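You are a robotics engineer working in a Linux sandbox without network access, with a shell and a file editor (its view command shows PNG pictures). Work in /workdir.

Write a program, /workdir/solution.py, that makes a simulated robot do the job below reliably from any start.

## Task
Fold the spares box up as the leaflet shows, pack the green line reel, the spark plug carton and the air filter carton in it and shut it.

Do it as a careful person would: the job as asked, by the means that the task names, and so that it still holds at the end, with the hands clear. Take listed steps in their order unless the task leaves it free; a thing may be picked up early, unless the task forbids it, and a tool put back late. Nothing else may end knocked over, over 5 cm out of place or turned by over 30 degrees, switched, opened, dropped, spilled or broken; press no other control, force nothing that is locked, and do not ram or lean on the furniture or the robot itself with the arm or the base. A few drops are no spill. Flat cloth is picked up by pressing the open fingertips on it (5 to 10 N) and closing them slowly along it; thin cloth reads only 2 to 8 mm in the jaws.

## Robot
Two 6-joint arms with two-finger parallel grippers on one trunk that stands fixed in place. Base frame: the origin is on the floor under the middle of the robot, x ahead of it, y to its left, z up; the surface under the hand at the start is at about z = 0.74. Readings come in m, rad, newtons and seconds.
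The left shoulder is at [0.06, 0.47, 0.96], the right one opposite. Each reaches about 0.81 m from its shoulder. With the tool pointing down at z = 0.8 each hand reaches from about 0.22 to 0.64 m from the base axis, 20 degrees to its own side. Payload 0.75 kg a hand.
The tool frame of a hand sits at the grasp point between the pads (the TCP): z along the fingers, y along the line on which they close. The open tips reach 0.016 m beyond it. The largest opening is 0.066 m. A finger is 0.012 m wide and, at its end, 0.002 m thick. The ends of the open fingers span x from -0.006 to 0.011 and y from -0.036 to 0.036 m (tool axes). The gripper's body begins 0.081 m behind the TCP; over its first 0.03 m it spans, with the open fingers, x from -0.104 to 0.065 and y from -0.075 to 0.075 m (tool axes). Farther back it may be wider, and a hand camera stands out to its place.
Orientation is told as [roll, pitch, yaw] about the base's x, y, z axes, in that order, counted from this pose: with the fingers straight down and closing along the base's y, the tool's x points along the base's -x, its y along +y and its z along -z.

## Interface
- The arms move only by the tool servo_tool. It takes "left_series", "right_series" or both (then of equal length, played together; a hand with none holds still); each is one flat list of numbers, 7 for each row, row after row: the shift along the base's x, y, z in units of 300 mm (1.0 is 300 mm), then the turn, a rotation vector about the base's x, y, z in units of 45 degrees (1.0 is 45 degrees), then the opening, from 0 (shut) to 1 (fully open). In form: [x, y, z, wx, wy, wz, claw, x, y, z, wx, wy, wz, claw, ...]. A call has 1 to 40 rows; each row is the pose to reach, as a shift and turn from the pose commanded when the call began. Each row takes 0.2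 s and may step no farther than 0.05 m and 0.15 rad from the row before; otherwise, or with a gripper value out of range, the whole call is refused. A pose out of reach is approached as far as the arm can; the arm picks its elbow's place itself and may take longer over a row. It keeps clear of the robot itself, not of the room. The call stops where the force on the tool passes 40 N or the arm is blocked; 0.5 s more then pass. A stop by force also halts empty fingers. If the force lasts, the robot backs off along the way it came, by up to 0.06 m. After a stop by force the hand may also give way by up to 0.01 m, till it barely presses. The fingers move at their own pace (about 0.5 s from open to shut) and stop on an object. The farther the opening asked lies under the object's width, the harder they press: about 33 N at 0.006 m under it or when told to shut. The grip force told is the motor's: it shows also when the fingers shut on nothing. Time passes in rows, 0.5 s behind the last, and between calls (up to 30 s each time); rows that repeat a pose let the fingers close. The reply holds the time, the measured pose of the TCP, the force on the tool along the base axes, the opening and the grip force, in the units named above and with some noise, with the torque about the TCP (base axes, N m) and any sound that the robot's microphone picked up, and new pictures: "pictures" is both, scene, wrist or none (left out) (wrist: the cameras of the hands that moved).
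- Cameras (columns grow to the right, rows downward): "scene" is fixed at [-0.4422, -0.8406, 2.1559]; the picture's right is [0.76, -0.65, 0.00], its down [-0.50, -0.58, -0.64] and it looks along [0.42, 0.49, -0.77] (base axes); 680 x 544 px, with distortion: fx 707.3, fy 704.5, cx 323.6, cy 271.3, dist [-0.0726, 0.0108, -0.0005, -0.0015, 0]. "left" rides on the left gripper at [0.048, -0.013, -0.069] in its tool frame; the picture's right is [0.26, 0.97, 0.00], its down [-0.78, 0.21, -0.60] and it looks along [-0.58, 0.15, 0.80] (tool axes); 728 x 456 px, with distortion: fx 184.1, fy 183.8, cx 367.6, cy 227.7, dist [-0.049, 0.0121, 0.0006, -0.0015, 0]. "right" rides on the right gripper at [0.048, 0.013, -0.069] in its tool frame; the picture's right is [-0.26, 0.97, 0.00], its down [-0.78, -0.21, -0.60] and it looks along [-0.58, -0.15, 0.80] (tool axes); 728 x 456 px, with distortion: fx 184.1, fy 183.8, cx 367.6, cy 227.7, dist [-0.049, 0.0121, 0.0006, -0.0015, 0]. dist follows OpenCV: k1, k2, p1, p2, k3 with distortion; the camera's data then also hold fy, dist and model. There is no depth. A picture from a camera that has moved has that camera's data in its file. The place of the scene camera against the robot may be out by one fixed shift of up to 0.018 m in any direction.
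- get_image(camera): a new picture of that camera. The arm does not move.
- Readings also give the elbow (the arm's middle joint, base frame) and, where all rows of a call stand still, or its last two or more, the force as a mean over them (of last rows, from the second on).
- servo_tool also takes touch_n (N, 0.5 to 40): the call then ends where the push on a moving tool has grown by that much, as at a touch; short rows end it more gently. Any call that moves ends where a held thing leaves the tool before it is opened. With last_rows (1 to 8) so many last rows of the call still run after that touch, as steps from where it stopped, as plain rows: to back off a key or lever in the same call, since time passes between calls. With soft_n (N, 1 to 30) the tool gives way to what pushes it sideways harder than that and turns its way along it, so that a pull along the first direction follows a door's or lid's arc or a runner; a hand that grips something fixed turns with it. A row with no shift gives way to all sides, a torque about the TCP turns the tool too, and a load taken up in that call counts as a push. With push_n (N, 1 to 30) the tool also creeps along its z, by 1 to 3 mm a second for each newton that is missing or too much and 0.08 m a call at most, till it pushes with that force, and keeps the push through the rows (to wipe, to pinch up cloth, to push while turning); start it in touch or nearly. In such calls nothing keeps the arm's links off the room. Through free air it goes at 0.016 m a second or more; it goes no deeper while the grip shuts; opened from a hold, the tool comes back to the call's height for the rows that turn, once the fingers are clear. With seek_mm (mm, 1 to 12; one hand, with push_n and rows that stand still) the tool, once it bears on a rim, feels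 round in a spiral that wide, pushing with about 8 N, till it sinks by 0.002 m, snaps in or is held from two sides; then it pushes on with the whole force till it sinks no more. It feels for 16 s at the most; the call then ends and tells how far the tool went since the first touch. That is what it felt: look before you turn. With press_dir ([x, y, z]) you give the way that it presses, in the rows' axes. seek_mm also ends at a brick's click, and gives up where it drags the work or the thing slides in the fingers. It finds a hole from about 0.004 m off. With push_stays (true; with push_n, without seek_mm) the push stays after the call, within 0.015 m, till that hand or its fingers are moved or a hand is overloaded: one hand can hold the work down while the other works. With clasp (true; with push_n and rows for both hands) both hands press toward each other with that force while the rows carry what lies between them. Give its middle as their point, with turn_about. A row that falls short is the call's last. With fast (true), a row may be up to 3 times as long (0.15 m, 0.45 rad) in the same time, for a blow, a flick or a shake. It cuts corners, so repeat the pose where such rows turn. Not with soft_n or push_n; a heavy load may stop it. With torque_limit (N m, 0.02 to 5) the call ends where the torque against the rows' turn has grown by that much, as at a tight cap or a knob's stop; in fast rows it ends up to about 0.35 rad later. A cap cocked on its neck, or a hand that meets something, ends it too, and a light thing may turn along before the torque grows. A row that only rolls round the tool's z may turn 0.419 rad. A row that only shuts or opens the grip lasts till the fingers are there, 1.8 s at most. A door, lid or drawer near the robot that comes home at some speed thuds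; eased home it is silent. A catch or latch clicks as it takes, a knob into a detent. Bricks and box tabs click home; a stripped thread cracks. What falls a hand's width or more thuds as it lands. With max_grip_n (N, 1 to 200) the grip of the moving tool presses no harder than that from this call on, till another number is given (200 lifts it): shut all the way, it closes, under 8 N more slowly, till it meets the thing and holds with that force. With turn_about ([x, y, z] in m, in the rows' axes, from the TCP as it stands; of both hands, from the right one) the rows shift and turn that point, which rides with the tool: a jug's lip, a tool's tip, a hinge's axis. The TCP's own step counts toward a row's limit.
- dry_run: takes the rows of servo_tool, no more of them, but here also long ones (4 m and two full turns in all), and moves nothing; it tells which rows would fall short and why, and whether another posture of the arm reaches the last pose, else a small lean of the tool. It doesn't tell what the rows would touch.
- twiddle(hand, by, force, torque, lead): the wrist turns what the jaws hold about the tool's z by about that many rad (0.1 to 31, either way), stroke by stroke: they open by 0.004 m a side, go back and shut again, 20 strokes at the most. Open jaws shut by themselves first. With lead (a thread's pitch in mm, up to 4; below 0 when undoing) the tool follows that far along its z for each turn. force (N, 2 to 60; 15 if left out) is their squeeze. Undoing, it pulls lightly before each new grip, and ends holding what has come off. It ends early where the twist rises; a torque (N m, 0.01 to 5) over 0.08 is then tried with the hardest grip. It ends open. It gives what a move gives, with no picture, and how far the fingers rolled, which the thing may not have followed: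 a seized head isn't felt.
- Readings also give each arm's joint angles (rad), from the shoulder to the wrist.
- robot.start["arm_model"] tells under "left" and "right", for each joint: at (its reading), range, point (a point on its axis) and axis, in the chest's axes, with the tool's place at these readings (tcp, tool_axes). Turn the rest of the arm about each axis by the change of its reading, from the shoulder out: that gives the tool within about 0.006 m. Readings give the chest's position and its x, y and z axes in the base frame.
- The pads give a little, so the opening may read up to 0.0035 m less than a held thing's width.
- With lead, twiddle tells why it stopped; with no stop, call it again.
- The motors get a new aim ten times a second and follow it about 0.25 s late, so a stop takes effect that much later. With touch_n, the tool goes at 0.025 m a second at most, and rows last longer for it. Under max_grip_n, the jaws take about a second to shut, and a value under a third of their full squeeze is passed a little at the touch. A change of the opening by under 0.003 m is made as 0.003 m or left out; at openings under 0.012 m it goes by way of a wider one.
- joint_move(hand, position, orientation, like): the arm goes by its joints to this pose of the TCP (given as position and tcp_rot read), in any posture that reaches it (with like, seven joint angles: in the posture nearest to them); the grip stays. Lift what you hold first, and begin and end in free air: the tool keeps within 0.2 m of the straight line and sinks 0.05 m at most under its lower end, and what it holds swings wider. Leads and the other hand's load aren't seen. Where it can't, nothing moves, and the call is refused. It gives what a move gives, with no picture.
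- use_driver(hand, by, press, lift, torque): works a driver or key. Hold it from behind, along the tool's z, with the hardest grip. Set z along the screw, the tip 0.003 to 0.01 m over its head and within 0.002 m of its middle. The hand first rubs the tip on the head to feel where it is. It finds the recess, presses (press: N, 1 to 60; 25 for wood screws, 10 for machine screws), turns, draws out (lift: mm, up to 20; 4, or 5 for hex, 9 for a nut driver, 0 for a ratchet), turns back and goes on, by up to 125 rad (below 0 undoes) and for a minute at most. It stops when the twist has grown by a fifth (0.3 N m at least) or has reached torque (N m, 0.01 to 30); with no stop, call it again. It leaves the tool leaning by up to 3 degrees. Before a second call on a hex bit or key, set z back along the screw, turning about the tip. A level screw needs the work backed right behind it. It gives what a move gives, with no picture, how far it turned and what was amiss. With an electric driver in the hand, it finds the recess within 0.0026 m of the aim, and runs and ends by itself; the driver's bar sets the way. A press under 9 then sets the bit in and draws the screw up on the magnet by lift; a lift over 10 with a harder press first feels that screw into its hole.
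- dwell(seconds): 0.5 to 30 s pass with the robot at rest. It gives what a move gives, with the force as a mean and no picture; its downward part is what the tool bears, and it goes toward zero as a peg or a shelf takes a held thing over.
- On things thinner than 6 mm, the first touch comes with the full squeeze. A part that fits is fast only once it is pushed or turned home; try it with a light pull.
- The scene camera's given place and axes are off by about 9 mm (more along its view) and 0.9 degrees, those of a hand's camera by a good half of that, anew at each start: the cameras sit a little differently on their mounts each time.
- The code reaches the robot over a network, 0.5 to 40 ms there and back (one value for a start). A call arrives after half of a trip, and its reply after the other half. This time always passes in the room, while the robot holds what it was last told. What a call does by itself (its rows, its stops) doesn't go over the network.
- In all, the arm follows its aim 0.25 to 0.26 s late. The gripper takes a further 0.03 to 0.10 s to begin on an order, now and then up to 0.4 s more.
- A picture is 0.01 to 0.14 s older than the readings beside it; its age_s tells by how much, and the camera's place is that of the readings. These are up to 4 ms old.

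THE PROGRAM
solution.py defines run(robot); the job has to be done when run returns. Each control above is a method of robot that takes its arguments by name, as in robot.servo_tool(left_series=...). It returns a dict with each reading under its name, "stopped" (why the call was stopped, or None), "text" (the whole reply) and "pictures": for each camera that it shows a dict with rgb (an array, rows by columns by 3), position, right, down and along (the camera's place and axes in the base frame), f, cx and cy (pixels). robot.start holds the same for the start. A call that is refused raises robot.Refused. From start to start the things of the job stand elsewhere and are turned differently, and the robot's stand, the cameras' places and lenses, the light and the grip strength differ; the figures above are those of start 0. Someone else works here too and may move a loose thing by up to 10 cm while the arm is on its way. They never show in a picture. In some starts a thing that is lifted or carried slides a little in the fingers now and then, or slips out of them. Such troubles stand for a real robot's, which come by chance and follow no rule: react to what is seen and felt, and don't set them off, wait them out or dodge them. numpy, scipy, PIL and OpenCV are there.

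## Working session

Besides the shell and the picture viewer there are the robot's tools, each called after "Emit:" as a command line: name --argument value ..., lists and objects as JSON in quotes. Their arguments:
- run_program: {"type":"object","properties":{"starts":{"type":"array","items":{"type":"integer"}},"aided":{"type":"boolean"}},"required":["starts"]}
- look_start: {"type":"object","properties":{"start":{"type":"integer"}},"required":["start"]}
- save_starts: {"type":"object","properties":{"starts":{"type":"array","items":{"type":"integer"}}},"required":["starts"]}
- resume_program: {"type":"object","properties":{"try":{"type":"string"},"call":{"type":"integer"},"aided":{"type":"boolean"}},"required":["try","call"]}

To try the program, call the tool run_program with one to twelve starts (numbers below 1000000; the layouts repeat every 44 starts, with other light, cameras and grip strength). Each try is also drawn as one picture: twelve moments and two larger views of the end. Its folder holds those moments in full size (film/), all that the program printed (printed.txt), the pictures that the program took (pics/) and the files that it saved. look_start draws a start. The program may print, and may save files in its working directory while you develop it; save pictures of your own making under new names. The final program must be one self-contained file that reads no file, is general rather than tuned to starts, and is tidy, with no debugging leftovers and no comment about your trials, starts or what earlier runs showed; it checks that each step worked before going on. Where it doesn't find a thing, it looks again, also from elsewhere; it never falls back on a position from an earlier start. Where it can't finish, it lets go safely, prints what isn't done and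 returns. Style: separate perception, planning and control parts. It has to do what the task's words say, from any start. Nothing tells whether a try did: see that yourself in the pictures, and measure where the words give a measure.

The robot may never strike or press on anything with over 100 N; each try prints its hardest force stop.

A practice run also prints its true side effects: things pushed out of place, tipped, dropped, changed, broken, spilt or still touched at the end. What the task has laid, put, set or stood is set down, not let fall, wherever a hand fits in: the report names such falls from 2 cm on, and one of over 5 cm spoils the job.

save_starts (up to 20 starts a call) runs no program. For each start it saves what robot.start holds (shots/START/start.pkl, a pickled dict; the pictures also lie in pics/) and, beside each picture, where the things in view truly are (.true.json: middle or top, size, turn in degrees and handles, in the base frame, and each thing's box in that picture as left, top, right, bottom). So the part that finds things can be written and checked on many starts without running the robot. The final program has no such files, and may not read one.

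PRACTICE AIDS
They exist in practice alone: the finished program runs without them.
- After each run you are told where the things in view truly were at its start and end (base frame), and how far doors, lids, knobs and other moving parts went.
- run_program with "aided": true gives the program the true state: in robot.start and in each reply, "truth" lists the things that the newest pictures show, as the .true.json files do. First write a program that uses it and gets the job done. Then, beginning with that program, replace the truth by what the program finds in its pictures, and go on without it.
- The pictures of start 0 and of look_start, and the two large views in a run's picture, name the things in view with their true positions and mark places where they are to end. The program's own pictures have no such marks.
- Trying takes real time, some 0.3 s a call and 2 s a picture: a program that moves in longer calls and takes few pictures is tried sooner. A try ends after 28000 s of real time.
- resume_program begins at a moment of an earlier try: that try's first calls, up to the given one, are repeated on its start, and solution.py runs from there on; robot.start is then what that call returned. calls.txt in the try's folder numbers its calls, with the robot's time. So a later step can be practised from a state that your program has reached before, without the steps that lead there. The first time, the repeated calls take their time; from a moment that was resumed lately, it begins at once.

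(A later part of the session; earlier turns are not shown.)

```bash
cd /workdir; cat dev/aid.py dev/mock.py dev/smoke.py plib.py t18.py
```

```text
# ---- development layer (never part of the final program)
import pickle, time, traceback, os, re
np.set_printoptions(precision=1, suppress=True, linewidth=200)
ALIAS={}
class D:
    t=0; n=0; ang={}; things={}; task=''; looks=[]; snaps={}; log=None; fresh=set(); rig=None; pics=0
def dlog(*a):
    print('%4d %6.1f'%(D.n,D.t),*a,file=D.log,flush=True)
def say(*a):
    dlog(*a); print(D.n,*a)
def tname(n):
    n=n[11:]; w='far ' if n.startswith('left') else 'near ' if n.startswith('right') else ''
    if w: n=n.split(' ',1)[1]
    return w+{'front wall':'front','wall top':'top','inner wall':'inner','back wall':'back','lid flap':'flap','lid wing':'wing'}.get(n,n)
def short(n): return ''.join(w[0] for w in n.split()).upper() if ' ' in n else n
class Proxy:
    def __init__(s,r): s.r=r; s.Refused=r.Refused; s.start=r.start
    def __getattr__(s,m):
        def f(**a):
            try: r=getattr(s.r,m)(**a)
            except s.Refused as e: D.n+=1; dlog(m,'REFUSED',str(e)[:300]); raise
            D.n+=1; D.t=r.get('t',D.t); D.fresh=set(); was=dict(D.ang)
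            for x in r.get('truth') or []:
                D.things[x['name']]=x
                if 'now' in x: D.ang[tname(x['name'])]=x['now']; D.fresh.add(tname(x['name']))
            src='>'.join('%s:%d'%(f.name,f.lineno) for f in traceback.extract_stack()[:-1] if f.name not in('f','call','<lambda>','run','<module>','wrapped','move','carry_out','fold') and 'solution' in f.filename)
            if m=='get_image': D.raw=r['pictures'][a['camera']]; D.pics+=1
            else:
                hs=[h for h in HANDS if h+'_series' in a or a.get('hand')==h]
                dlog(m[:5],src[-36:],*['%s n%d w%.1f F%s'%(h[0],len(a.get(h+'_series',[]))//7,r[h+'_width']*1000,np.round(r[h+'_contact_force']))+(' tip%s'%np.round(apply(inverse(D.rig.belief.box)@D.rig.arms[h].kinematics.forward(np.array(r[h+'_joint angles'])[Kinematics.USED]+D.rig.belief.joint_error(h)),TIP)*1000) if D.rig else '') for h in hs],r.get('heard') or '',' '.join('%s=%.0f'%(short(k),v) for k,v in D.ang.items() if abs(v-was.get(k,0))>.7))
                if r['stopped']: say('STOP',src[-30:],r['stopped'][11:85])
                if r.get('heard'): say('heard',r['heard'])
                for l in r['text'].split('\n'):
                    if 'out of reach' in l: say('REACH',src[-40:],l[:200])
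                if PEEK and re.search(PEEK,src):
                    before=dict(D.ang); fresh=set()
                    for c in PEEKCAM or hs[-1:] or ['right']:
                        p=s.get_image(camera=c)['pictures'][c]['rgb'][...,::-1]; cv2.imwrite('peek%03d_%s.jpg'%(D.n,c),p if c=='scene' else p[::-1,::-1]); fresh|=D.fresh
                    dlog('   peek',true_box(),' '.join('%s=%.0f'%(short(k),D.ang[k]) for k in CREASES if k in fresh and abs(D.ang[k]-before.get(k,0))>.7))
            return r
        return f
def true_box():
    x=D.things.get('spares box'); return None if x is None else (*x['centre'][:2],(x['yaw']+360)%360-180,x['tilt'])
_picture=Rig.picture
def picture(s,hand):
    v=_picture(s,hand); p=dict(D.raw); p['rgb']=cv2.imencode('.png',np.ascontiguousarray(p['rgb']))[1]
    v.rec=dict(n=D.n,hand=hand,q=v.q,pic=p,ang=dict(D.ang),fresh=set(D.fresh),box=true_box(),things={k:x for k,x in D.things.items() if k in SIZES},task=D.task,
               belief=(s.belief.mean.copy(),s.belief.cov.copy()),arms={h:(a.q,a.width) for h,a in s.arms.items()})
    D.looks.append(('pic',v.rec)); return v
Rig.picture=picture
_track=track_box
def track_box(belief,views,table,outcomes=(),*more,**kw):
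    rec=dict(ns=[v.rec['n'] for v in views],prior=(belief.mean.copy(),belief.cov.copy()),outcomes=list(outcomes),task=D.task,more=(more,kw)); D.looks.append(('look',rec))
    fresh=set().union(*[v.rec['fresh'] for v in views])
    if outcomes and not set(outcomes[0])<=fresh:
        n=D.n; D.rig.robot.get_image(camera='scene'); fresh|=D.fresh
    rec['ang']=dict(D.ang); rec['fresh']=fresh; rec['box']=true_box()
    try: b=_track(belief,views,table,outcomes,*more,**kw)
    except Trouble:
        say('LOST',true_box(),belief.place,' '.join('%s %.0f/%.0f'%(short(k),belief.angles[k],D.ang[k]) for k in fresh if abs(belief.angles[k]-D.ang[k])>4))
        if not CHEAT: raise
        b=belief.copy(); b.expect_angles({k:D.ang[k] for k in fresh},1); T=true_box(); b.expect_place((*T[:2],np.radians(T[2])))
        for v in views: b.fit(v)
    rec['post']=(b.mean.copy(),b.cov.copy()); T=true_box()
    if T:
        e=np.r_[(b.place[:2]-T[:2])*1000,(np.degrees(b.place[2])-T[2]+180)%360-180]
        bad={k for k in fresh if abs(b.angles[k]-D.ang[k])>(6 if not outcomes or k not in outcomes[0] else 4)}
        dlog('look',''.join(v.camera.hand[0] for v in views),T,'err',e,' '.join('%s %.0f/%.0f'%(short(k),b.angles[k],D.ang[k]) for k in CREASES if k in fresh and(abs(b.angles[k]-D.ang[k])>2.5 or outcomes and k in outcomes[0])))
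        bad2={k for k in bad if abs(b.angles[k]-D.ang[k])>15 and outcomes and k in outcomes[0]}
        if bad2 or np.abs(e[:2]).max()>20 or abs(e[2])>5: say('off',np.round(e),' '.join('%s %.0f/%.0f'%(short(k),b.angles[k],D.ang[k]) for k in bad2))
        if CHEAT and bad: b.expect_angles({k:D.ang[k] for k in bad},1)
    return b
_drag=Job.drag
def drag(s,place):
    _drag(s,place); say('drag to %.3f %.3f %.0f'%(*place[:2],np.degrees(place[2])),'err',np.round((s.rig.belief.place-place)*(1000,1000,57.3)))
Job.drag=drag
def snapshot(job):
    r=job.rig
    return pickle.dumps(dict(n=D.n,t=D.t,start=D.start,ang=D.ang,things=D.things,arms={h:{k:v for k,v in a.__dict__.items() if k!='kinematics'} for h,a in r.arms.items()},
        cams={h:(c.mount,c.table_tint) for h,c in r.cameras.items()},belief=(r.belief.mean,r.belief.cov),table=r.table and r.table.__dict__,clicks=r.clicks,holder=r.holder,
        job={k:v for k,v in job.__dict__.items() if k not in('rig','room','folds')}))
def restore(job,S):
    for a in S['arms'].values(): a['sag']=np.clip(a['sag'],Arm.SAG-Arm.SAG_RANGE,Arm.SAG+Arm.SAG_RANGE)
    r=job.rig; D.n,D.t,D.ang,D.things=S['n'],S['t'],S['ang'],S['things']; r.clicks=S['clicks']; r.holder=S.get('holder'); job.__dict__.update(S['job'])
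    for h in HANDS: r.arms[h].__dict__.update(S['arms'][h]); r.cameras[h].mount,r.cameras[h].table_tint=S['cams'][h]
    r.belief.mean,r.belief.cov=S['belief']; r.table=TableMap.__new__(TableMap); r.table.__dict__.update(S['table']); job.room=Room(r.table,{h:a.kinematics for h,a in r.arms.items()})
def run(robot):
    D.log=open('dev.txt','w'); robot=Proxy(robot); S=None; D.looks=[]; D.snaps={}; D.n=0; D.ang={}; D.things={}
    if RESUME:
        snaps={k:pickle.loads(v) for k,v in pickle.load(open('/workdir/runs/%s/snaps.pkl'%RESUME,'rb')).items()}; t=robot.start.get('t')
        first=max((k for k in snaps if snaps[k]['t']<t+.4 and k[0]!='end'),key=lambda k:snaps[k]['t']); S=snaps[first]; print('resumed',first,S['t'],t); now=robot.start; robot.start=S['start']
    D.start={k:v for k,v in robot.start.items() if k!='pictures'}; D.start['pictures']={h:{k:v for k,v in p.items() if k!='rgb'} for h,p in robot.start['pictures'].items()}
    job=Job(robot); D.rig=job.rig
    if S:
        restore(job,S)
        if t>S['t']+.5:
            first=first[0],1; D.n=FIRST or D.n
            for a in job.rig.arms.values(): a.read(now); a.command,a.aim,a.astray,a.opening=a.pose,a.q,True,min(a.width,66)
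            job.withdraw()
    def wrap(name,action):
        def wrapped(tries):
            D.task=name; D.snaps[name,tries]=snapshot(job); dlog('==',name,tries); n,t=D.n,D.t; before=dict(D.ang)
            if STOP and STOP in name: raise SystemExit
            try: action(tries+(first[1] if S and name==first[0] else 0))
            except Trouble as e:
                say('TROUBLE',name[-14:],tries,str(e)[:60],'>'.join('%s:%d'%(f.name,f.lineno) for f in traceback.extract_tb(e.__traceback__)[2:])[-60:])
                if HALT: raise SystemExit
                raise
            finally:
                T=true_box()
                say('%s@%d %ds'%(name.replace('folding the ','').replace('packing the ','')[:14],n,D.t-t),'%.3f %.3f %.0f'%T[:3] if T else '',' '.join('%s=%.0f'%(short(k),v) for k,v in D.ang.items() if abs(v-before.get(k,0))>2.5))
        return name,wrapped
    tasks=[wrap(*t) for t in job.tasks()]
    if S: tasks=tasks[[n for n,_ in tasks].index(ALIAS.get(first[0],first[0])):]
    try: job.carry_out(tasks)
    except SystemExit: pass
    finally:
        D.snaps['end',0]=snapshot(job); pickle.dump(D.snaps,open('snaps.pkl','wb')); pickle.dump(D.looks,open('looks.pkl','wb'))
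        say('END t=%d pics=%d'%(D.t,D.pics))
exec(open('plib.py').read())
import inspect
class FakeRobot:
    class Refused(Exception): pass
    def __init__(s,i): s.start=tools.start(i)
def where():
    return '>'.join('%s:%d'%(f.function,f.lineno) for f in inspect.stack()[2:7][::-1] if f.filename.endswith('5_job.py'))
class MockRig(Rig):
    rows=0; calls=0; pics=0; notes=None; pending=None
    def note(s,k,v,lim):
        if v<lim:
            key=(s.task,k,where()); s.notes[key]=min(s.notes.get(key,1),v)
    def call(s,method,hands,**a):
        s.calls+=1
        if method=='servo_tool':
            for h in HANDS:
                if h+'_series' in a:
                    R=np.array(a[h+'_series']).reshape(-1,7); P=np.r_[np.zeros((1,7)),R]
                    d=np.linalg.norm(np.diff(P[:,:3],axis=0),axis=1).max()*.3
                    t=max(np.linalg.norm(rotvec(rot(x[3:6]*np.pi/4)@rot(y[3:6]*np.pi/4).T)) for x,y in zip(P[1:],P))
                    s.note('step',.05-d,0); s.note('turn',.15-t,0); s.note('open',min(R[:,6].min(),1-R[:,6].max()),0)
                    arm=s.arms[h]
                    if inspect.stack()[1].function=='lift':
                        arm.q=arm.kinematics.solve(frame(origin=R[-1,:3]*.3)@arm.kinematics.forward(arm.q),arm.q)[0]
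                    elif not (h==s.holder and s.holding): arm.q=arm.aim
                    arm.pose=arm.kinematics.forward(arm.q); arm.width=arm.opening
            s.rows+=len(R)+2.5
        if method=='dwell': s.rows+=a['seconds']*5
    def jump(s,hand,q):
        super().jump(hand,q); a=s.arms[hand]; a.q=q; a.pose=a.kinematics.forward(q); s.rows+=4
    def picture(s,h): s.pics+=1
    def look(s,*hands,outcomes=(),credit=0):
        s.pics+=len(hands)
        if s.pending and outcomes: s.belief.expect_angles(s.pending); s.pending=None
        return []
    def set_fingers(s,hand,width,rows=3,**o):
        super().set_fingers(hand,width,rows,**o)
        if width==0 and 'push_n' not in o: s.arms[hand].width=s.held or (8 if o.get('max_grip_n')==10 else 3)
        return s.arms[hand].width
    held=0; free=False; holding=False
    def move(s,ways,base=None,step=30,turn=.11,free=False,**o):
        s.free=free; s.holding='hold' in o; super().move(ways,base,step,turn,free,**o)
        if s.held: s.arms['left'].width=s.held
        for h,W in ways.items():
            if np.any(W[-1].force):
                a=s.arms[h]; a.q=a.kinematics.solve((s.belief.box if base is None else base)@W[-1].pose,a.q)[0]; a.pose=a.kinematics.forward(a.q)
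    def keep_apart(s,paths,count):
        inward=np.cross(UP,OUTLINE_ALONG); card=apply(s.belief.box,np.concatenate([folded(s.belief.angles,OUTLINE+inward*d*MM)[::2] for d in(0,15)])); card=np.c_[card,np.full(len(card),FACE*MM)]
        for row in range(count):
            B={}
            for h in HANDS:
                arm=s.arms[h]; _,w,q=paths[h][row] if h in paths else arm.still(); B[h]=S=arm_spheres(arm.kinematics,q,w)
                if h not in paths: continue
                xo,zo=S[:,0]-.165,S[:,2]-.835; s.note(h+' bench',(np.where(zo>0,np.hypot(np.maximum(xo,0),zo),xo)-S[:,3])[:-7].min(),.008)
                s.note(h+' body-table',(S[FINGER_SPHERES:,2]-S[FINGER_SPHERES:,3]).min()-TABLE,.004)
                foot=S[:,:2]-np.outer(S[:,2]-TABLE,(.55,0)); m=(S[:,0]>.42)&(foot[:,0]>.36)&(S[:,2]-S[:,3]<TABLE+.27)
                s.note(h+' leaflet',np.where(m,s.table.obstacle_distance(foot)-S[:,3],1).min(),.002)
                s.note(h+' roll',3.05-abs(q[5]),0)
                s.note(h+' reach',.6-np.linalg.norm(S[-8,:3]-arm.kinematics.shoulder),0)
                s.note(h+' body-card',clearance(S[FINGER_SPHERES:],card),.002)
                if s.free:
                    s.note(h+' finger-card',clearance(S[:FINGER_SPHERES],card),-.0005)
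                    o=[apply(T,spare_hull(n)) for n,T in s.job.spares.items() if n!=s.job.moving]
                    o=np.concatenate(o); s.note(h+' spare',clearance(S,np.c_[o,np.zeros(len(o))]),.002)
            s.note('hands',clearance(B['left'],B['right']),.004)
class MockJob(Job):
    moving=None
    def __init__(s,i):
        super().__init__(FakeRobot(i)); s.i=i; s.rig.__class__=MockRig; s.rig.notes={}; s.rig.job=s; s.ev=[]
    def survey(s,tries):
        b,M,S=pickle.load(open('/tmp/map%d.pkl'%s.i,'rb')); T=tools.truth(s.i)
        S={n:level_frame(*T[n]['centre'][:2],np.radians(T[n]['yaw']),TABLE) if n in T else S[n] for n in SIZES}
        b.mean[3:]=0; M.free[:int((max(.45,b.place[0]+.13)-.1)/M.CELL)]=1; M.free[:,int((.1+.66)/M.CELL):]=1; M.top[int((b.place[0]-.1)/M.CELL):int((b.place[0]+.15)/M.CELL),60:290]=1; M.to_rim=M.signed_distance(M.top); M.discount(S)
        s.rig.belief,s.rig.table,s.spares=b,M,S; s.room=Room(M,{h:a.kinematics for h,a in s.rig.arms.items()})
        for h in HANDS:
            a=s.rig.arms[h]; s.rig.jump(h,a.kinematics.posture(survey_way(h,1).pose,a.q)[0])
    def spot_spares(s,views,names=SLOTS): return list(names)
    def flick(s,step):
        s.rig.pending={'front':0,'top':4,'inner':20} if isinstance(step,FrontWall) else {step.crease:15}
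        super().flick(step)
    def fold(s,steps,tries):
        s.step=steps[0]; super().fold(steps,tries)
    def bend(s,step,tries):
        super().bend(step,tries); s.rig.belief.expect_angles(step.result)
    def swing_ear(s,step,tries):
        super().swing_ear(step,tries); s.rig.belief.expect_angles(step.result)
    def raise_back(s,step,tries):
        super().raise_back(step,tries); s.rig.belief.expect_angles(step.result)
    def check(s,step): s.rig.pending=step.result; super().check(step); s.rig.pending=None
    def drag(s,place):
        s.ev.append('drag(%s %.3f %.3f %.0f)'%(s.rig.task[12:],*place[:2],np.degrees(place[2]))); super().drag(place)
    def carry(s,name,*a):
        s.moving=name; r=super().carry(name,*a); s.moving=None
        s.ev.append('%s(%s)'%(name.split()[1],'%.2f %.2f'%tuple(s.spares[name][:2,3]) if r else 'NO')); return r
    def pick_up(s,name,carry): s.rig.held=carry.size; super().pick_up(name,carry)
    def put_down(s,name,carry,h): super().put_down(name,carry,h); s.rig.held=0
if __name__=='__main__':
  import traceback
  for i in map(int,sys.argv[1:]):
    j=MockJob(i); t=time.time()
    try:
        for n,a in j.tasks(): j.rig.task=n; a(0)
    except Trouble as e: print('  TROUBLE',j.rig.task,e,[f'{f.name}:{f.lineno}' for f in traceback.extract_tb(e.__traceback__)][2:])
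    print(i,'cpu %.0f sim %.0f s pics %d calls %d'%(time.time()-t,j.rig.rows/5,j.rig.pics,j.rig.calls),' '.join(j.ev))
    for k,v in j.rig.notes.items():
      if not('body-card' in k[1] or 'finger-card' in k[1] and k[0][:9] in('shutting ','folding t') and 'drag' not in k[2] or v>-.001 and k[1]!='turn'): print('    %-28s %-18s %6.1f %s'%(k[0],k[1],v*1000,k[2]))
# runs solution.py against a do-nothing robot for a few calls to catch crashes of the dev layer
import pickle,runpy,os,sys,numpy as np
os.makedirs('/tmp/smoke',exist_ok=True); st=pickle.load(open('/workdir/shots/8/start.pkl','rb')); os.chdir('/tmp/smoke')
class R:
    class Refused(Exception): pass
    start=st; n=0
    def __getattr__(s,m):
        def f(**a):
            R.n+=1
            if R.n>8: raise SystemExit
            return {**st,'stopped':None,'text':''}
        return f
try: runpy.run_path('/workdir/solution.py')['run'](R())
except SystemExit: pass
print('smoke ok',R.n)
import glob,tools,time,pickle,sys
for _f in sorted(glob.glob('/workdir/p/[1-9]*.py')): exec(compile(open(_f).read(),_f,'exec'))
np.set_printoptions(precision=1,suppress=True,linewidth=200)
def startviews(s):
    out={}
    for h in HANDS:
        k=Kinematics(s,h); T=frame(Rotation.from_euler('xyz',s[h+'_tcp_rot']).as_matrix()@TOOL_DOWN,s[h+'_position']); q=k.solve(T,np.array(s[h+'_joint angles'])[k.USED])[0]
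        c=Camera(h,k,s['pictures'][h],T); v=View(s['pictures'][h],c,q); v.share=c.calibrate([v]); out[h]=v
    return out
def overlay(v,b):
    im=v.colour[...,::-1].astype(np.uint8).copy(); P=apply(b.box_in_camera(v),folded(b.angles)); 
    for p in v.project(P[P[:,2]>.02]): 
        if abs(p).max()<2000: cv2.circle(im,tuple(np.round(p*4).astype(int)),3,(255,0,255),-1,shift=2)
    return im[::-1,::-1].copy()
class Log:
    def __init__(s,run):
        s.dir=sorted(glob.glob('/workdir/runs/%s*'%run))[0]; L=pickle.load(open(s.dir+'/looks.pkl','rb')); s.pics={r['n']:r for k,r in L if k=='pic'}; s.looks=[r for k,r in L if k=='look']
        s.snaps={k:pickle.loads(v) for k,v in pickle.load(open(s.dir+'/snaps.pkl','rb')).items()}; S=s.snaps['end',0]; st=S['start']; s.cams={}
        for h in HANDS:
            T=frame(Rotation.from_euler('xyz',st[h+'_tcp_rot']).as_matrix()@TOOL_DOWN,st[h+'_position']); c=s.cams[h]=Camera(h,Kinematics(st,h),st['pictures'][h],T); c.mount,c.table_tint=S['cams'][h]
        if S['table']: s.table=TableMap.__new__(TableMap); s.table.__dict__.update(S['table'])
    def view(s,n):
        r=s.pics[n]; p=dict(r['pic']); p['rgb']=cv2.imdecode(p['rgb'],1); v=View(p,s.cams[r['hand']],r['q']); v.rec=r; return v
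    def belief(s,pair):
        b=Belief(); b.mean,b.cov=pair[0].copy(),pair[1].copy(); return b
    def look(s,n): return [l for l in s.looks if n in l['ns']][0]
exec(open('plib.py').read())
for i in map(int,sys.argv[1:]):
    s=tools.start(i); V=startviews(s); b=Belief(); t=time.time(); vs=[V['right'],V['left']]
    b,n=locate_box(b,vs,grid(np.arange(.26,.58,.015),np.arange(-.36,.1,.015),np.radians(np.arange(-180,180,7.5)))); T=tools.truth(i)
    B=T['spares box']; e=np.r_[(b.place[:2]-B['centre'][:2])*1000,(np.degrees(b.place[2])-B['yaw']+360)%360-180]
    M=TableMap(b,vs); o=[]; S={}
    for name in SIZES:
        r=find_spare(V['left'],b.camera_pose(V['left']),name,M)
        if r is None or name not in T: o.append('-'); continue
        S[name]=r[0]; o.append('%s %.0f (%.1f)'%(np.round((r[0][:2,3]-T[name]['centre'][:2])*1000),0 if name==REEL else (np.degrees(rotvec(r[0][:3,:3])[2])-T[name]['yaw']+90)%180-90,r[1]*1000))
    M.discount(S); pickle.dump((b,M,S),open('/tmp/map%d.pkl'%i,'wb'))
    print(i,np.round(e),n,' | '.join(o))
```

```bash
cd /workdir; cat p/2_perception.py | sed -n 1,300p
```

```text
# ======================================================================================================
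# Perception: the hands' cameras, the box, the table and the spares
# ======================================================================================================

class View:
    """One picture of a hand's camera, undistorted, with the arm's joint readings and with colour cues."""

    def __init__(self, picture, camera, q):
        self.camera, self.q = camera, q
        self.K = np.array([[picture['f'], 0, picture['cx']], [0, picture['fy'], picture['cy']], [0, 0, 1.]])
        rgb = cv2.undistort(np.ascontiguousarray(picture['rgb']), self.K, np.array(picture['dist'], float))
        self.size = rgb.shape[:2]
        self.colour = cv2.GaussianBlur(rgb.astype(np.float32), (0, 0), 0.7)
        logs = np.log(self.colour + 4)
        self.light = self.colour.max(-1)
        self.red, self.blue = logs[..., 0] - logs[..., 1], logs[..., 2] - logs[..., 1]
        if camera.table_tint is None:
            greenish = (np.abs(self.red + 0.25) < 0.18) & (np.abs(self.blue + 0.15) < 0.25) & (self.light > 60)
            camera.table_tint = [np.median(cue[greenish]) for cue in (self.red, self.blue, self.light)]
        red, blue, light = camera.table_tint
        self.table = ((self.red < 0.55 * red) & (self.red > red - 0.22) & (np.abs(self.blue - blue) < 0.17)
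                      & (self.light > 0.35 * light))
        self.card = (self.red > 0.3 * red) & (self.red < red + 0.7) & (self.blue < blue + 0.1) & (self.light > 45)
        self.evidence = self.card.astype(np.float32) - self.table

    def edge_costs(self):
        """For each pixel, how badly a border between two surfaces would fit there; 0 on the fingers and the like."""
        logs = np.log(self.colour + 15)
        contrast = np.minimum(np.hypot(cv2.Sobel(logs, -1, 1, 0), cv2.Sobel(logs, -1, 0, 1)).max(-1), 1)
        known = cv2.morphologyEx(np.abs(self.evidence), cv2.MORPH_CLOSE, np.ones((5, 5)))
        return cv2.erode(known, np.ones((3, 3))) * (0.6 - 2 * cv2.dilate(contrast, np.ones((2, 2))))

    def pose(self, joint_error):
        return self.camera.kinematics.forward(self.q + joint_error) @ self.camera.mount

    def project(self, points):
        return points[..., :2] / np.maximum(points[..., 2:], 1e-3) * self.K[[0, 1], [0, 1]] + self.K[:2, 2]

    def on_level(self, pose, pixels, height):
        """Where the pixels' rays meet a level plane; rays that never do land far away."""
        xy = (np.asarray(pixels, float) - self.K[:2, 2]) / self.K[[0, 1], [0, 1]]
        rays = np.concatenate([xy, np.ones_like(xy[..., :1])], -1) @ pose[:3, :3].T
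        return pose[:2, 3] + rays[..., :2] * (height - pose[2, 3]) / np.minimum(rays[..., 2:], -1e-3)

    def inside(self, pixels, margin=0):
        return np.all((pixels >= margin) & (pixels < vec(*self.size[::-1]) - 1 - margin), -1)


def sample(image, pixels):
    """The image at a two-dimensional array of pixels; 0 outside."""
    pixels = np.clip(pixels, -9, 9999).astype(np.float32)
    return cv2.remap(image.astype(np.float32, copy=False), pixels[..., 0], pixels[..., 1], cv2.INTER_LINEAR)


def normals(pixels, ahead):
    tangent = ahead - pixels
    return tangent[:, ::-1] * (1, -1) / (np.linalg.norm(tangent, axis=1, keepdims=True) + 1e-9)


def find_borders(pixels, normal, reach, inside, outside, cue):
    """Along each normal, the offset of the nearest step from one mask to another, placed where the cue has
    fallen half way; and whether there is one."""
    steps = np.arange(-reach - 3, reach + 3.1, 0.5)
    inside, outside, cue = (sample(image, pixels[:, None] + normal[:, None] * steps[:, None])
                            for image in (inside, outside, cue))
    middle = (cue[:, :-13] + cue[:, 13:]) / 2
    before, after = cue[:, 6:-7] - middle, cue[:, 7:-6] - middle
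    good = (inside[:, :-13] > 0.5) & (outside[:, 13:] > 0.5) & (before >= 0) & (after < 0)
    offset = steps[6:-7] + 0.5 * before / np.maximum(before - after, 1e-3)
    best = np.arange(len(good)), np.argmin(np.where(good, np.abs(offset), 1e3), 1)
    return offset[best], good[best]


def robust_step(residual, jacobian, scale, state, trust=1.):
    """One reweighted Gauss-Newton step and its covariance, for a state in units of its prior spread."""
    weight = np.full(len(residual), trust / scale ** 2)
    for _ in range(6):
        normal = (jacobian.T * weight) @ jacobian + np.eye(len(state))
        step = np.linalg.solve(normal, (jacobian.T * weight) @ residual - state)
        weight = trust / scale ** 2 / (1 + ((residual - jacobian @ step) / (0.6 * scale)) ** 2) ** 1.5
    return step, np.linalg.inv(normal)


class Camera:
    """A hand's camera: how it sits on the tool and in what colour it shows the table."""

    # The fingers as the camera sees them (tool x, outward from the pad, tool z), the one on its side first.
    FINGERS = np.array([[(15.4, 8.7, -10), (9.5, 0, 15.4), (-0.9, -0.1, 15.4), (-7.2, 1.4, -10)],
                        [(14.9, 8.3, -10), (9.3, -0.6, 15.4), (-0.9, -0.5, 15.4), (-8.2, 0.7, -10)]])

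    def __init__(self, hand, kinematics, picture, tool):
        self.hand, self.kinematics, self.table_tint = hand, kinematics, None
        u, _, vt = np.linalg.svd(np.array([picture['right'], picture['down'], picture['along']], float).T)
        self.mount = self.told_mount = inverse(tool) @ frame(u @ vt, picture['position'])

    def finger_outlines(self):
        points, along, side = [], [], np.sign(self.told_mount[1, 3])
        spacings = np.linspace(0, .9, 10), np.linspace(.2, .8, 6), np.linspace(.1, 1, 10)
        for sign, outline in zip((side, -side), self.FINGERS):
            corners = (outline + (0, FULL_OPENING / 2, 0)) * (1, sign, 1) * MM
            for a, b, shares in zip(corners, corners[1:], spacings):
                points += [a + (b - a) * share for share in shares]
                along += [unit(b - a)] * len(shares)
        return np.array(points), np.array(along)

    def calibrate(self, views):
        """Corrects the mount by where the fully open fingers show; they are what is dark in all the views.
        Returns the share of their outline that fits."""
        points, along = self.finger_outlines()
        light = np.max([view.light for view in views], 0)

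        def mount(x):
            return frame(self.told_mount[:3, :3] @ rot(x[3:] * 0.01), self.told_mount[:3, 3] + x[:3] * 4 * MM)

        def seen(x, points):
            return views[0].project(apply(inverse(mount(x)), points))

        def fit(x, dark):
            for reach in (24, 16, 10, 6, 3, 2, 2):
                pixels = seen(x, points)
                normal = normals(pixels, seen(x, points + along * 1e-4))
                middle = np.repeat(pixels.reshape(2, -1, 2).mean(1), len(pixels) // 2, 0)
                normal *= np.sign(np.sum((pixels - middle) * normal, 1, keepdims=True))
                offset, found = find_borders(pixels, normal, reach, dark, ~dark, -light)
                jacobian = np.stack([np.sum((seen(x + d, points) - pixels) * normal, 1) / 1e-3
                                     for d in np.eye(6) * 1e-3], 1)
                step, _ = robust_step(offset[found], jacobian[found], max(0.7, reach / 3), x)
                x = x + step
            return np.mean(found & (np.abs(offset - jacobian @ step) < 0.7)), x

        guesses = np.r_[np.zeros((1, 6)), np.eye(3, 6) * 1.5, np.eye(3, 6) * -1.5]
        share, x = max((fit(x, light < level) for level in (105, 85, 125, 65, 150) for x in guesses),
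                       key=lambda result: result[0])
        self.mount = mount(x)
        return share


def fill(mask, view, polygon):
    """Draws a polygon given in the camera's frame, as far as it lies before the lens."""
    near, kept = 0.012, []
    for a, b in zip(polygon, np.roll(polygon, -1, 0)):
        if a[2] >= near:
            kept.append(a)
        if (a[2] >= near) != (b[2] >= near):
            kept.append(a + (b - a) * (near - a[2]) / (b[2] - a[2]))
    if len(kept) > 2:
        cv2.fillPoly(mask, [np.round(view.project(np.array(kept)) * 8).astype(np.int32)], 1, shift=3)


def card_mask(view, box_in_camera, angles):
    mask = np.zeros(view.size, np.uint8)
    for name, place in panel_frames(angles).items():
        outline = np.array(PANELS[name].outline, float)
        for height in (-FACE, FACE):
            fill(mask, view, apply(box_in_camera @ place, np.c_[outline, np.full(len(outline), height)] * MM))
    return mask


def silhouette(view, box_in_camera, angles):
    """The flat points on the card's outer contour, their panels, pixels and outward normals in the picture."""
    def seen(shift):
        return view.project(apply(box_in_camera, folded(angles, OUTLINE + shift)))

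    pixels = seen(0)
    normal = normals(pixels, seen(OUTLINE_ALONG * 1e-4))
    normal *= np.sign(np.sum((seen(np.cross(OUTLINE_ALONG, UP) * MM) - pixels) * normal, 1, keepdims=True))
    rise = seen(UP * FACE * MM) - pixels
    face = np.sign(np.sum(rise * normal, 1, keepdims=True))
    points, pixels = OUTLINE + face * UP * FACE * MM, pixels + face * rise
    beyond = sample(card_mask(view, box_in_camera, angles), pixels[:, None] + normal[:, None] * vec(2.5, 4)[:, None])
    keep = view.inside(pixels, 5) & (apply(box_in_camera, folded(angles))[:, 2] > 0.02) & (beyond.max(1) < 0.3)
    return points[keep], OUTLINE_OWNER[keep], pixels[keep], normal[keep]


class Belief:
    """A Kalman filter over the box's place, its crease angles and the errors of the arms' joint readings.

    A reading's error has a lasting part, and play that is new at each look."""

    PLACE, ANGLES = np.arange(3), np.arange(3, 17)
    OFFSET = {'left': np.arange(17, 23), 'right': np.arange(23, 29)}
    PLAY = {'left': np.arange(29, 35), 'right': np.arange(35, 41)}
    OFFSET_SPREAD = vec(15, 12, 12, 35, 35, 35) * 1e-3
    PLAY_SPREAD = vec(3, 3, 4, 8, 8, 8) * 1e-3

    def __init__(self):
        self.mean = np.zeros(41)
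        self.cov = np.diag(np.r_[0.02, 0.02, 0.1, np.full(14, 0.7), np.tile(self.OFFSET_SPREAD, 2),
                                 np.tile(self.PLAY_SPREAD, 2)] ** 2)

    def copy(self):
        other = Belief()
        other.mean, other.cov = self.mean.copy(), self.cov.copy()
        return other

    @property
    def place(self):
        return self.mean[self.PLACE]

    @property
    def box(self):
        return level_frame(*self.place, TABLE + FACE * MM)

    @property
    def angles(self):
        return dict(zip(CREASES, self.mean[self.ANGLES]))

    def joint_error(self, hand):
        return self.mean[self.OFFSET[hand]] + self.mean[self.PLAY[hand]]

    def camera_pose(self, view):
        return view.pose(self.joint_error(view.camera.hand))

    def box_in_camera(self, view):
        return inverse(self.camera_pose(view)) @ self.box

    def reset(self, index, mean, spread):
        self.mean[index] = mean
        self.cov[index], self.cov[:, index] = 0, 0
        self.cov[index, index] = np.square(spread)

    def expect_place(self, place):
        self.reset(self.PLACE, place, (0.015, 0.015, 0.08))

    def expect_angles(self, angles, spread=4.):
        for name, angle in angles.items():
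            self.reset(self.ANGLES[CREASES.index(name)], angle, spread)

    def unsettle(self):
        """A hand has touched the box, which may have shifted and flexed."""
        self.expect_place(self.place)
        self.cov[self.ANGLES, self.ANGLES] += np.where(self.mean[self.ANGLES] > 8, 2., 0.5) ** 2

    def fit(self, view, unknown=()):
        """Takes in the contour of the card against the table, leaving out what hangs on unknown creases.
        Returns how many contour points agree."""
        hand = view.camera.hand
        self.reset(self.PLAY[hand], 0, self.PLAY_SPREAD)
        prior, root = self.mean, np.linalg.cholesky(self.cov)
        left_out = np.array([hangs_on(name, unknown) for name in PANELS])
        cue, x = view.colour[..., 0] - view.colour[..., 1], np.zeros(len(prior))
        for reach in (32, 24, 16, 10, 6, 4, 3, 2):
            points, owner, pixels, normal = silhouette(view, self.box_in_camera(view), self.angles)
            if len(points) < 10:
                self.mean = prior
                return 0
            offset, found = find_borders(pixels, normal, reach, view.card, view.table, cue)
            found &= ~left_out[owner]
            jacobian = self.contour_jacobian(view, points[found], owner[found], normal[found]) @ root
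            step, spread = robust_step(offset[found], jacobian, max(1., reach / 3), x, trust=0.3)
            x = x + step
            self.mean = prior + root @ x
        self.cov = root @ spread @ root.T + np.diag(np.diag(self.cov)) * 1e-6
        return int(np.sum(np.abs(offset[found] - jacobian @ step) < 1))

    def contour_jacobian(self, view, points, owner, normal):
        def outward(belief):
            pixels = view.project(apply(belief.box_in_camera(view), folded(belief.angles, points, owner)))
            return np.sum(pixels * normal, 1)

        hand, start = view.camera.hand, outward(self)
        jacobian = np.zeros((len(points), len(self.mean)))
        for index in np.r_[self.PLACE, self.ANGLES, self.OFFSET[hand]]:
            other = self.copy()
            other.mean[index] += 1e-5
            jacobian[:, index] = (outward(other) - start) / 1e-5
        jacobian[:, self.PLAY[hand]] = jacobian[:, self.OFFSET[hand]]
        return jacobian

    def contradiction(self, view):
        """The share of the card's expected area in which the picture plainly shows the table."""
        mask = cv2.erode(card_mask(view, self.box_in_camera(view), self.angles), np.ones((7, 7))) > 0
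        return view.table[mask].sum() / (np.abs(view.evidence[mask]).sum() + 500)


def search_box(belief, views, places):
    """Of the places (x, y, yaw), a few distinct ones at which the card and the table around it are seen best."""
    angles = belief.angles
    centres = np.array([[*np.mean(panel.outline, 0), 0] for panel in PANELS.values()]) * MM
    on_card = folded(angles, (0.75 * OUTLINE + 0.25 * centres[OUTLINE_OWNER]))[::6]
    rim = folded(angles)
    rim, outward = rim[::4], np.cross(OUTLINE_ALONG, UP)[::4]
    around = rim + outward * 12 * MM
    around = around[np.linalg.norm(around[:, None, :2] - rim[:, :2], axis=2).min(1) > 11 * MM] * (1, 1, 0)
    flat = cv2.convexHull((rim[:, :2] / MM).astype(np.float32))
    around = around[[cv2.pointPolygonTest(flat, tuple(point[:2] / MM), True) < 0 for point in around]]
    points, weights = np.r_[on_card, around], np.r_[np.ones(len(on_card)), np.full(len(around), -2.)]
    scores = np.zeros(len(places))
    for view in views:
        to_camera = inverse(belief.camera_pose(view))
        evidence = cv2.GaussianBlur(view.evidence, (0, 0), 2)
        for part in np.array_split(np.arange(len(places)), len(places) // 4000 + 1):
            heights = np.broadcast_to(points[:, 2:] + TABLE, (len(part), len(points), 1))
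            world = np.concatenate([placed(places[part], points), heights], -1)
            scores[part] += sample(evidence, view.project(apply(to_camera, world))) @ weights
    best = []
    for _ in range(6):
        best.append(places[np.argmax(scores)])
```

```bash
cd /workdir; cat p/2_perception.py | sed -n 301,500p; cat tools.py ed.py
```

```text
        apart = places - best[-1]
        scores[(np.hypot(apart[:, 0], apart[:, 1]) < 0.04) & (np.cos(apart[:, 2]) > cos(20))] = -np.inf
    return best


def locate_box(belief, views, places):
    """The belief with the box where its contour fits best, and the number of contour points that agree."""
    results = []
    for place in search_box(belief, views, places):
        trial = belief.copy()
        trial.expect_place(place)
        results.append((trial, sum(trial.fit(view) for view in views)))
    return max(results, key=lambda result: result[1])


def flat_map():
    """The flat blank at one pixel a mm, each panel drawn in its number (from 1 on)."""
    image = np.zeros((600, 600), np.uint8)
    for number, panel in enumerate(PANELS.values(), 1):
        cv2.fillPoly(image, [np.round(np.add(panel.outline, 300)).astype(np.int32)], number)
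    return image


FLAT_MAP = flat_map()


def cast(rays, box_in_camera, angles, chosen, behind=(0, np.inf)):
    """For each ray the number of the first of the chosen panels that it meets, and at what depth."""
    numbers, depths = behind
    for index, place in enumerate(panel_frames(angles).values()):
        if chosen[index]:
            to_panel = inverse(box_in_camera @ place)
            along = rays @ to_panel[:3, :3].T
            depth = -to_panel[2, 3] / (along[:, 2] + 1e-9)
            u, v = np.clip((to_panel[:2, 3] + along[:, :2] * depth[:, None]) / MM + 300.5, 0, 599).astype(int).T
            met = (FLAT_MAP[v, u] == index + 1) & (depth > 0) & (depth < depths)
            numbers, depths = np.where(met, index + 1, numbers), np.where(met, depth, depths)
    return numbers, depths


def borders(numbers, angles):
    """Where, in a picture of panel numbers, one sheet meets another. Panels that lie in one plane are one sheet."""
    sheets = {None: 0, 'base': 1}
    for number, name in enumerate(CREASES, 2):
        sheets[name] = sheets[PANELS[name].parent] if abs(angles[name]) < 35 else number
    image = np.array(list(sheets.values()))[numbers]
    return (np.diff(image, axis=0, append=image[-1:]) != 0) | (np.diff(image, axis=1, append=image[:, -1:]) != 0)


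def misfits(belief, view, options, table):
    """For each set of angles, how many samples of the picture it fails to explain. Each panel should show as card
    of an even brightness with sharp borders, and what lies beside the panels as table."""
    moving = np.array([hangs_on(name, options[0]) for name in PANELS])
    box, options = belief.box_in_camera(view), [{**belief.angles, **option} for option in options]
    reached = view.project(apply(box, np.concatenate([folded(angles)[moving[OUTLINE_OWNER]] for angles in options])))
    first, last = np.clip([reached.min(0) - 8, reached.max(0) + 8], 0, vec(*view.size[::-1]) - 1)
    columns, rows = (np.arange(a, b + 0.1, 1.5) for a, b in zip(first, last))
    pixels = grid(columns, rows).astype(int)
    evidence, shade, edge = (image[pixels[:, 1], pixels[:, 0]]
                             for image in (view.evidence, np.log(view.light + 15), view.edge_costs()))
    over_table = table.rim_distance(view.on_level(belief.camera_pose(view), pixels, TABLE)) > 0.01
    rays = np.c_[(pixels - view.K[:2, 2]) / view.K[[0, 1], [0, 1]], np.ones(len(pixels))]
    fixed, totals = cast(rays, box, belief.angles, ~moving), []
    for angles in options:
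        numbers = cast(rays, box, angles, moving, fixed)[0] + np.zeros(len(rays), int)
        cost = np.where(numbers > 0, evidence < 0, (evidence > 0) * np.where(over_table, 1, 0.3))
        for number in np.unique(numbers[(numbers > 0) & (evidence > 0)]):
            on = (numbers == number) & (evidence > 0)
            cost[on] = np.minimum(((shade[on] - np.median(shade[on])) / 0.25) ** 2, 0.8) + 0.08 * moving[number - 1]
        totals.append(cost.sum() + edge[borders(numbers.reshape(len(columns), -1), angles).ravel()].sum())
    return np.array(totals)


def choose_angles(belief, views, options, table, credit):
    """Of several sets of crease angles, the one that explains the pictures best; the first has some credit."""
    totals = sum(misfits(belief, view, options, table) for view in views)
    totals[0] -= credit
    return options[np.argmin(totals)]


class TableMap:
    """Where the table is, and where other things stand on it."""

    CELL, CORNER, SHAPE = 0.004, vec(0.1, -0.66), (170, 330)

    def __init__(self, belief, views):
        cells = self.CORNER + grid(*(np.arange(n) for n in self.SHAPE)).reshape(*self.SHAPE, 2) * self.CELL
        points = np.dstack([cells, np.full(self.SHAPE, TABLE)])
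        green = np.zeros(self.SHAPE, bool)
        for view in views:
            green |= sample(view.table, view.project(apply(inverse(belief.camera_pose(view)), points))) > 0.9
        free = cv2.morphologyEx(green.astype(np.uint8), cv2.MORPH_OPEN, np.ones((3, 3)))
        self.draw(free, apply(belief.box, folded(belief.angles)), 3)
        _, labels, stats, _ = cv2.connectedComponentsWithStats(free)
        self.free = (labels == 1 + np.argmax(stats[1:, cv2.CC_STAT_AREA])).astype(np.uint8)
        self.top = cv2.fillConvexPoly(np.zeros_like(free), cv2.convexHull(cv2.findNonZero(self.free)), 1)
        self.to_rim = self.signed_distance(self.top)
        self.update_obstacles()

    def draw(self, image, points, margin):
        hull = cv2.convexHull(np.round((points[:, :2] - self.CORNER) / self.CELL).astype(np.int32)[:, ::-1].copy())
        cv2.fillConvexPoly(image, hull, 1)
        cv2.polylines(image, [hull], True, 1, 2 * margin)

    def signed_distance(self, mask):
        inside, outside = (cv2.distanceTransform(m.astype(np.uint8), cv2.DIST_L2, 5) for m in (mask > 0, mask == 0))
        return np.minimum(inside - outside, 99) * self.CELL

    def update_obstacles(self):
        taken = cv2.morphologyEx(self.top - self.free * self.top, cv2.MORPH_OPEN, np.ones((5, 5)))
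        self.to_obstacle = self.signed_distance(taken == 0)

    def discount(self, spares):
        """The spares are kept track of by themselves, so they are no obstacles of the map."""
        for name, place in spares.items():
            self.draw(self.free, apply(place, spare_hull(name)), 7)
        self.update_obstacles()

    def look_up(self, distances, points):
        cell = np.clip(np.round((points[..., :2] - self.CORNER) / self.CELL), 0, vec(*self.SHAPE) - 1).astype(int)
        return distances[cell[..., 0], cell[..., 1]]

    def rim_distance(self, points):
        return self.look_up(self.to_rim, points)

    def obstacle_distance(self, points):
        return self.look_up(self.to_obstacle, points)


def spare_blobs(view, name):
    """The pixels of each patch in the spare's colour, with the print and glare that belong to it."""
    red, blue = view.red - view.camera.table_tint[0], view.blue - view.camera.table_tint[1]
    pale = (view.light > 110) & (red > 0.06) & (blue > np.minimum(0.07, -0.04 - view.camera.table_tint[1]))
    surely, likely = {REEL: ((red < -0.2) & (blue < -0.2), (red < -0.12) & (blue < -0.12)),
                      PLUG: ((blue > 0.33) & (red < 0.1), (blue > 0.22) & (red < 0.2) | pale & (red < 0.3)),
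                      FILTER: ((red > 0.55) & (red + blue > 0.55),
                               (red > 0.4) & (red + blue > 0.38) | pale & (blue < 0.25))}[name]
    mask = cv2.morphologyEx(((surely | likely) & (view.light > 45)).astype(np.uint8), cv2.MORPH_OPEN, np.ones((3, 3)))
    labels = cv2.connectedComponents(cv2.dilate(mask, np.ones((3, 3))))[1] * mask
    seeds = np.bincount(labels[surely], minlength=1)
    return [np.argwhere(labels == label)[:, ::-1] for label in np.flatnonzero(seeds >= 12) if label]


def find_spare(view, pose, name, table, floor=TABLE):
    """The spare's frame and how badly its shape fits (m), or None. Pose is the camera's."""
    hull, to_camera = spare_hull(name), inverse(pose)
    directions = np.c_[cos(np.arange(0, 360, 15)), sin(np.arange(0, 360, 15))]
    results = []
    for pixels in spare_blobs(view, name):
        middle = view.on_level(pose, pixels.mean(0), floor + 0.012)
        if len(pixels) < 60 or table.rim_distance(middle) < 0 or not view.inside(pixels, 2).all():
            continue
        extent = (pixels @ directions.T).max(0) + 0.5
        scale = apply(to_camera, vec(*middle, floor))[2] / view.K[0, 0]

        def misfit(x):
            seen = view.project(apply(to_camera @ level_frame(*x, floor), hull))
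            return ((seen @ directions.T).max(0) - extent) * scale

        fits = [least_squares(misfit, (*middle, yaw), loss='soft_l1', f_scale=MM, x_scale=(MM, MM, 0.03))
                for yaw in (np.arange(4) * np.pi / 4 if name != REEL else [0])]
        best = min(fits, key=lambda fit: fit.cost)
        results.append((level_frame(*best.x, floor), float(np.sqrt(np.mean(best.fun ** 2)))))
    return min(results, key=lambda result: result[1], default=None)


def see_spare(belief, view, name, table):
    """Like find_spare, for a spare that lies on the table or on the floor of the box."""
    sighting = find_spare(view, belief.camera_pose(view), name, table)
    if sighting and np.all(np.abs((inverse(belief.box) @ sighting[0])[:2, 3]) < (0.08, 0.07)):
        return find_spare(view, belief.camera_pose(view), name, table, TABLE + CARD * MM)
    return sighting


def nearest_alike(name, place, earlier):
    """Of the frames that describe a spare equally well, the one turned most like an earlier one."""
    turn = rotvec(place[:3, :3] @ earlier[:3, :3].T)[2]
    turn = 0 if name == REEL else (turn + np.pi / 2) % np.pi - np.pi / 2
    return frame(rot(UP * turn) @ earlier[:3, :3], place[:3, 3])


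def track_box(belief, views, table, outcomes, credit):
    """The belief after new pictures. Outcomes are the sets of angles that some creases may have taken meanwhile."""
    for lost in (False, True):
        trial = belief.copy()
        if lost:
            around = grid(*[np.arange(-0.12, 0.121, 0.012)] * 2, np.radians(np.arange(-42, 43, 6)))
            trial = locate_box(trial, views, trial.place + around)[0]
        if outcomes:
            probe = trial.copy()
            for view in views:
                probe.fit(view, unknown=outcomes[0])
            trial.expect_place(probe.place)
            trial.expect_angles(choose_angles(probe, views, outcomes, table, credit))
        support = sum(trial.fit(view) for view in views)
        if support >= 25 and max(trial.contradiction(view) for view in views) < 0.04:
            return trial
    raise Trouble('the box does not look as expected')
import cv2, numpy as np, json, glob, pickle
def grid(ims, cols, scale=1.0):
    h=max(i.shape[0] for i in ims); w=max(i.shape[1] for i in ims)
    rows=(len(ims)+cols-1)//cols
    out=np.zeros((rows*h,cols*w,3),np.uint8)
    for k,i in enumerate(ims):
        if i.ndim==2: i=cv2.cvtColor(i,cv2.COLOR_GRAY2BGR)
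        out[(k//cols)*h:(k//cols)*h+i.shape[0],(k%cols)*w:(k%cols)*w+i.shape[1]]=i
    if scale!=1: out=cv2.resize(out,None,fx=scale,fy=scale,interpolation=cv2.INTER_AREA if scale<1 else cv2.INTER_CUBIC)
    return out
def project(cam,P):
    P=np.asarray(P,float); Rm=np.array([cam['right'],cam['down'],cam['along']],float)
    q=(P-np.array(cam['position']))@Rm.T
    x=q[...,0]/q[...,2]; y=q[...,1]/q[...,2]; k1,k2,p1,p2,k3=cam['dist']; r=x*x+y*y
    s=1+k1*r+k2*r*r+k3*r**3
    return np.stack([cam['f']*(x*s+2*p1*x*y+p2*(r+2*x*x))+cam['cx'],cam['fy']*(y*s+p1*(r+2*y*y)+2*p2*x*y)+cam['cy']],-1)
def truth(i):
    th={}
    for c in ['scene','left','right']:
        for t in json.load(open(f'shots/{i}/pics/000_{c}.true.json'))['things']: th[t['name']]=t
    return th
def start(i): return pickle.load(open(f'shots/{i}/start.pkl','rb'))
def lastrun(k=-1): return sorted(glob.glob('runs/*'))[k]
def sheet(cam,ns=None,run=None,crop=None,cols=4,scale=1,gamma=.75,flip=True):
    L=pickle.load(open((run or lastrun())+'/log.pkl','rb')); ims=[]
    for n,r in L:
        if cam in r['pictures'] and (ns is None or n in ns):
            im=r['pictures'][cam]['rgb'][...,::-1]
            if cam!='scene' and flip: im=im[::-1,::-1]
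            if crop: im=im[crop[1]:crop[3],crop[0]:crop[2]]
            im=cv2.resize((255*(im/255.)**gamma).astype(np.uint8),None,fx=scale,fy=scale,interpolation=cv2.INTER_CUBIC if scale>1 else cv2.INTER_AREA)
            cv2.putText(im,str(n),(4,18),0,.6,(0,0,255),2); ims.append(im)
    return grid(ims,min(cols,len(ims)))
def stack(*a):
    w=max(i.shape[1] for i in a); cv2.imwrite('v/a.png',np.vstack([np.pad(i,((0,0),(0,w-i.shape[1]),(0,0))) for i in a]))
P='p/3_planning.py'; C='p/4_control.py'; J='p/5_job.py'; M='p/1_models.py'; V='p/2_perception.py'; A='dev/aid.py'
def sub(f,a,b):
    s=open(f).read(); assert s.count(a)==1,(f,a,s.count(a)); open(f,'w').write(s.replace(a,b))
def span(f,a,b,new):
    s=open(f).read(); i=s.index(a); j=s.index(b,i+1); open(f,'w').write(s[:i]+new+s[j:])
```

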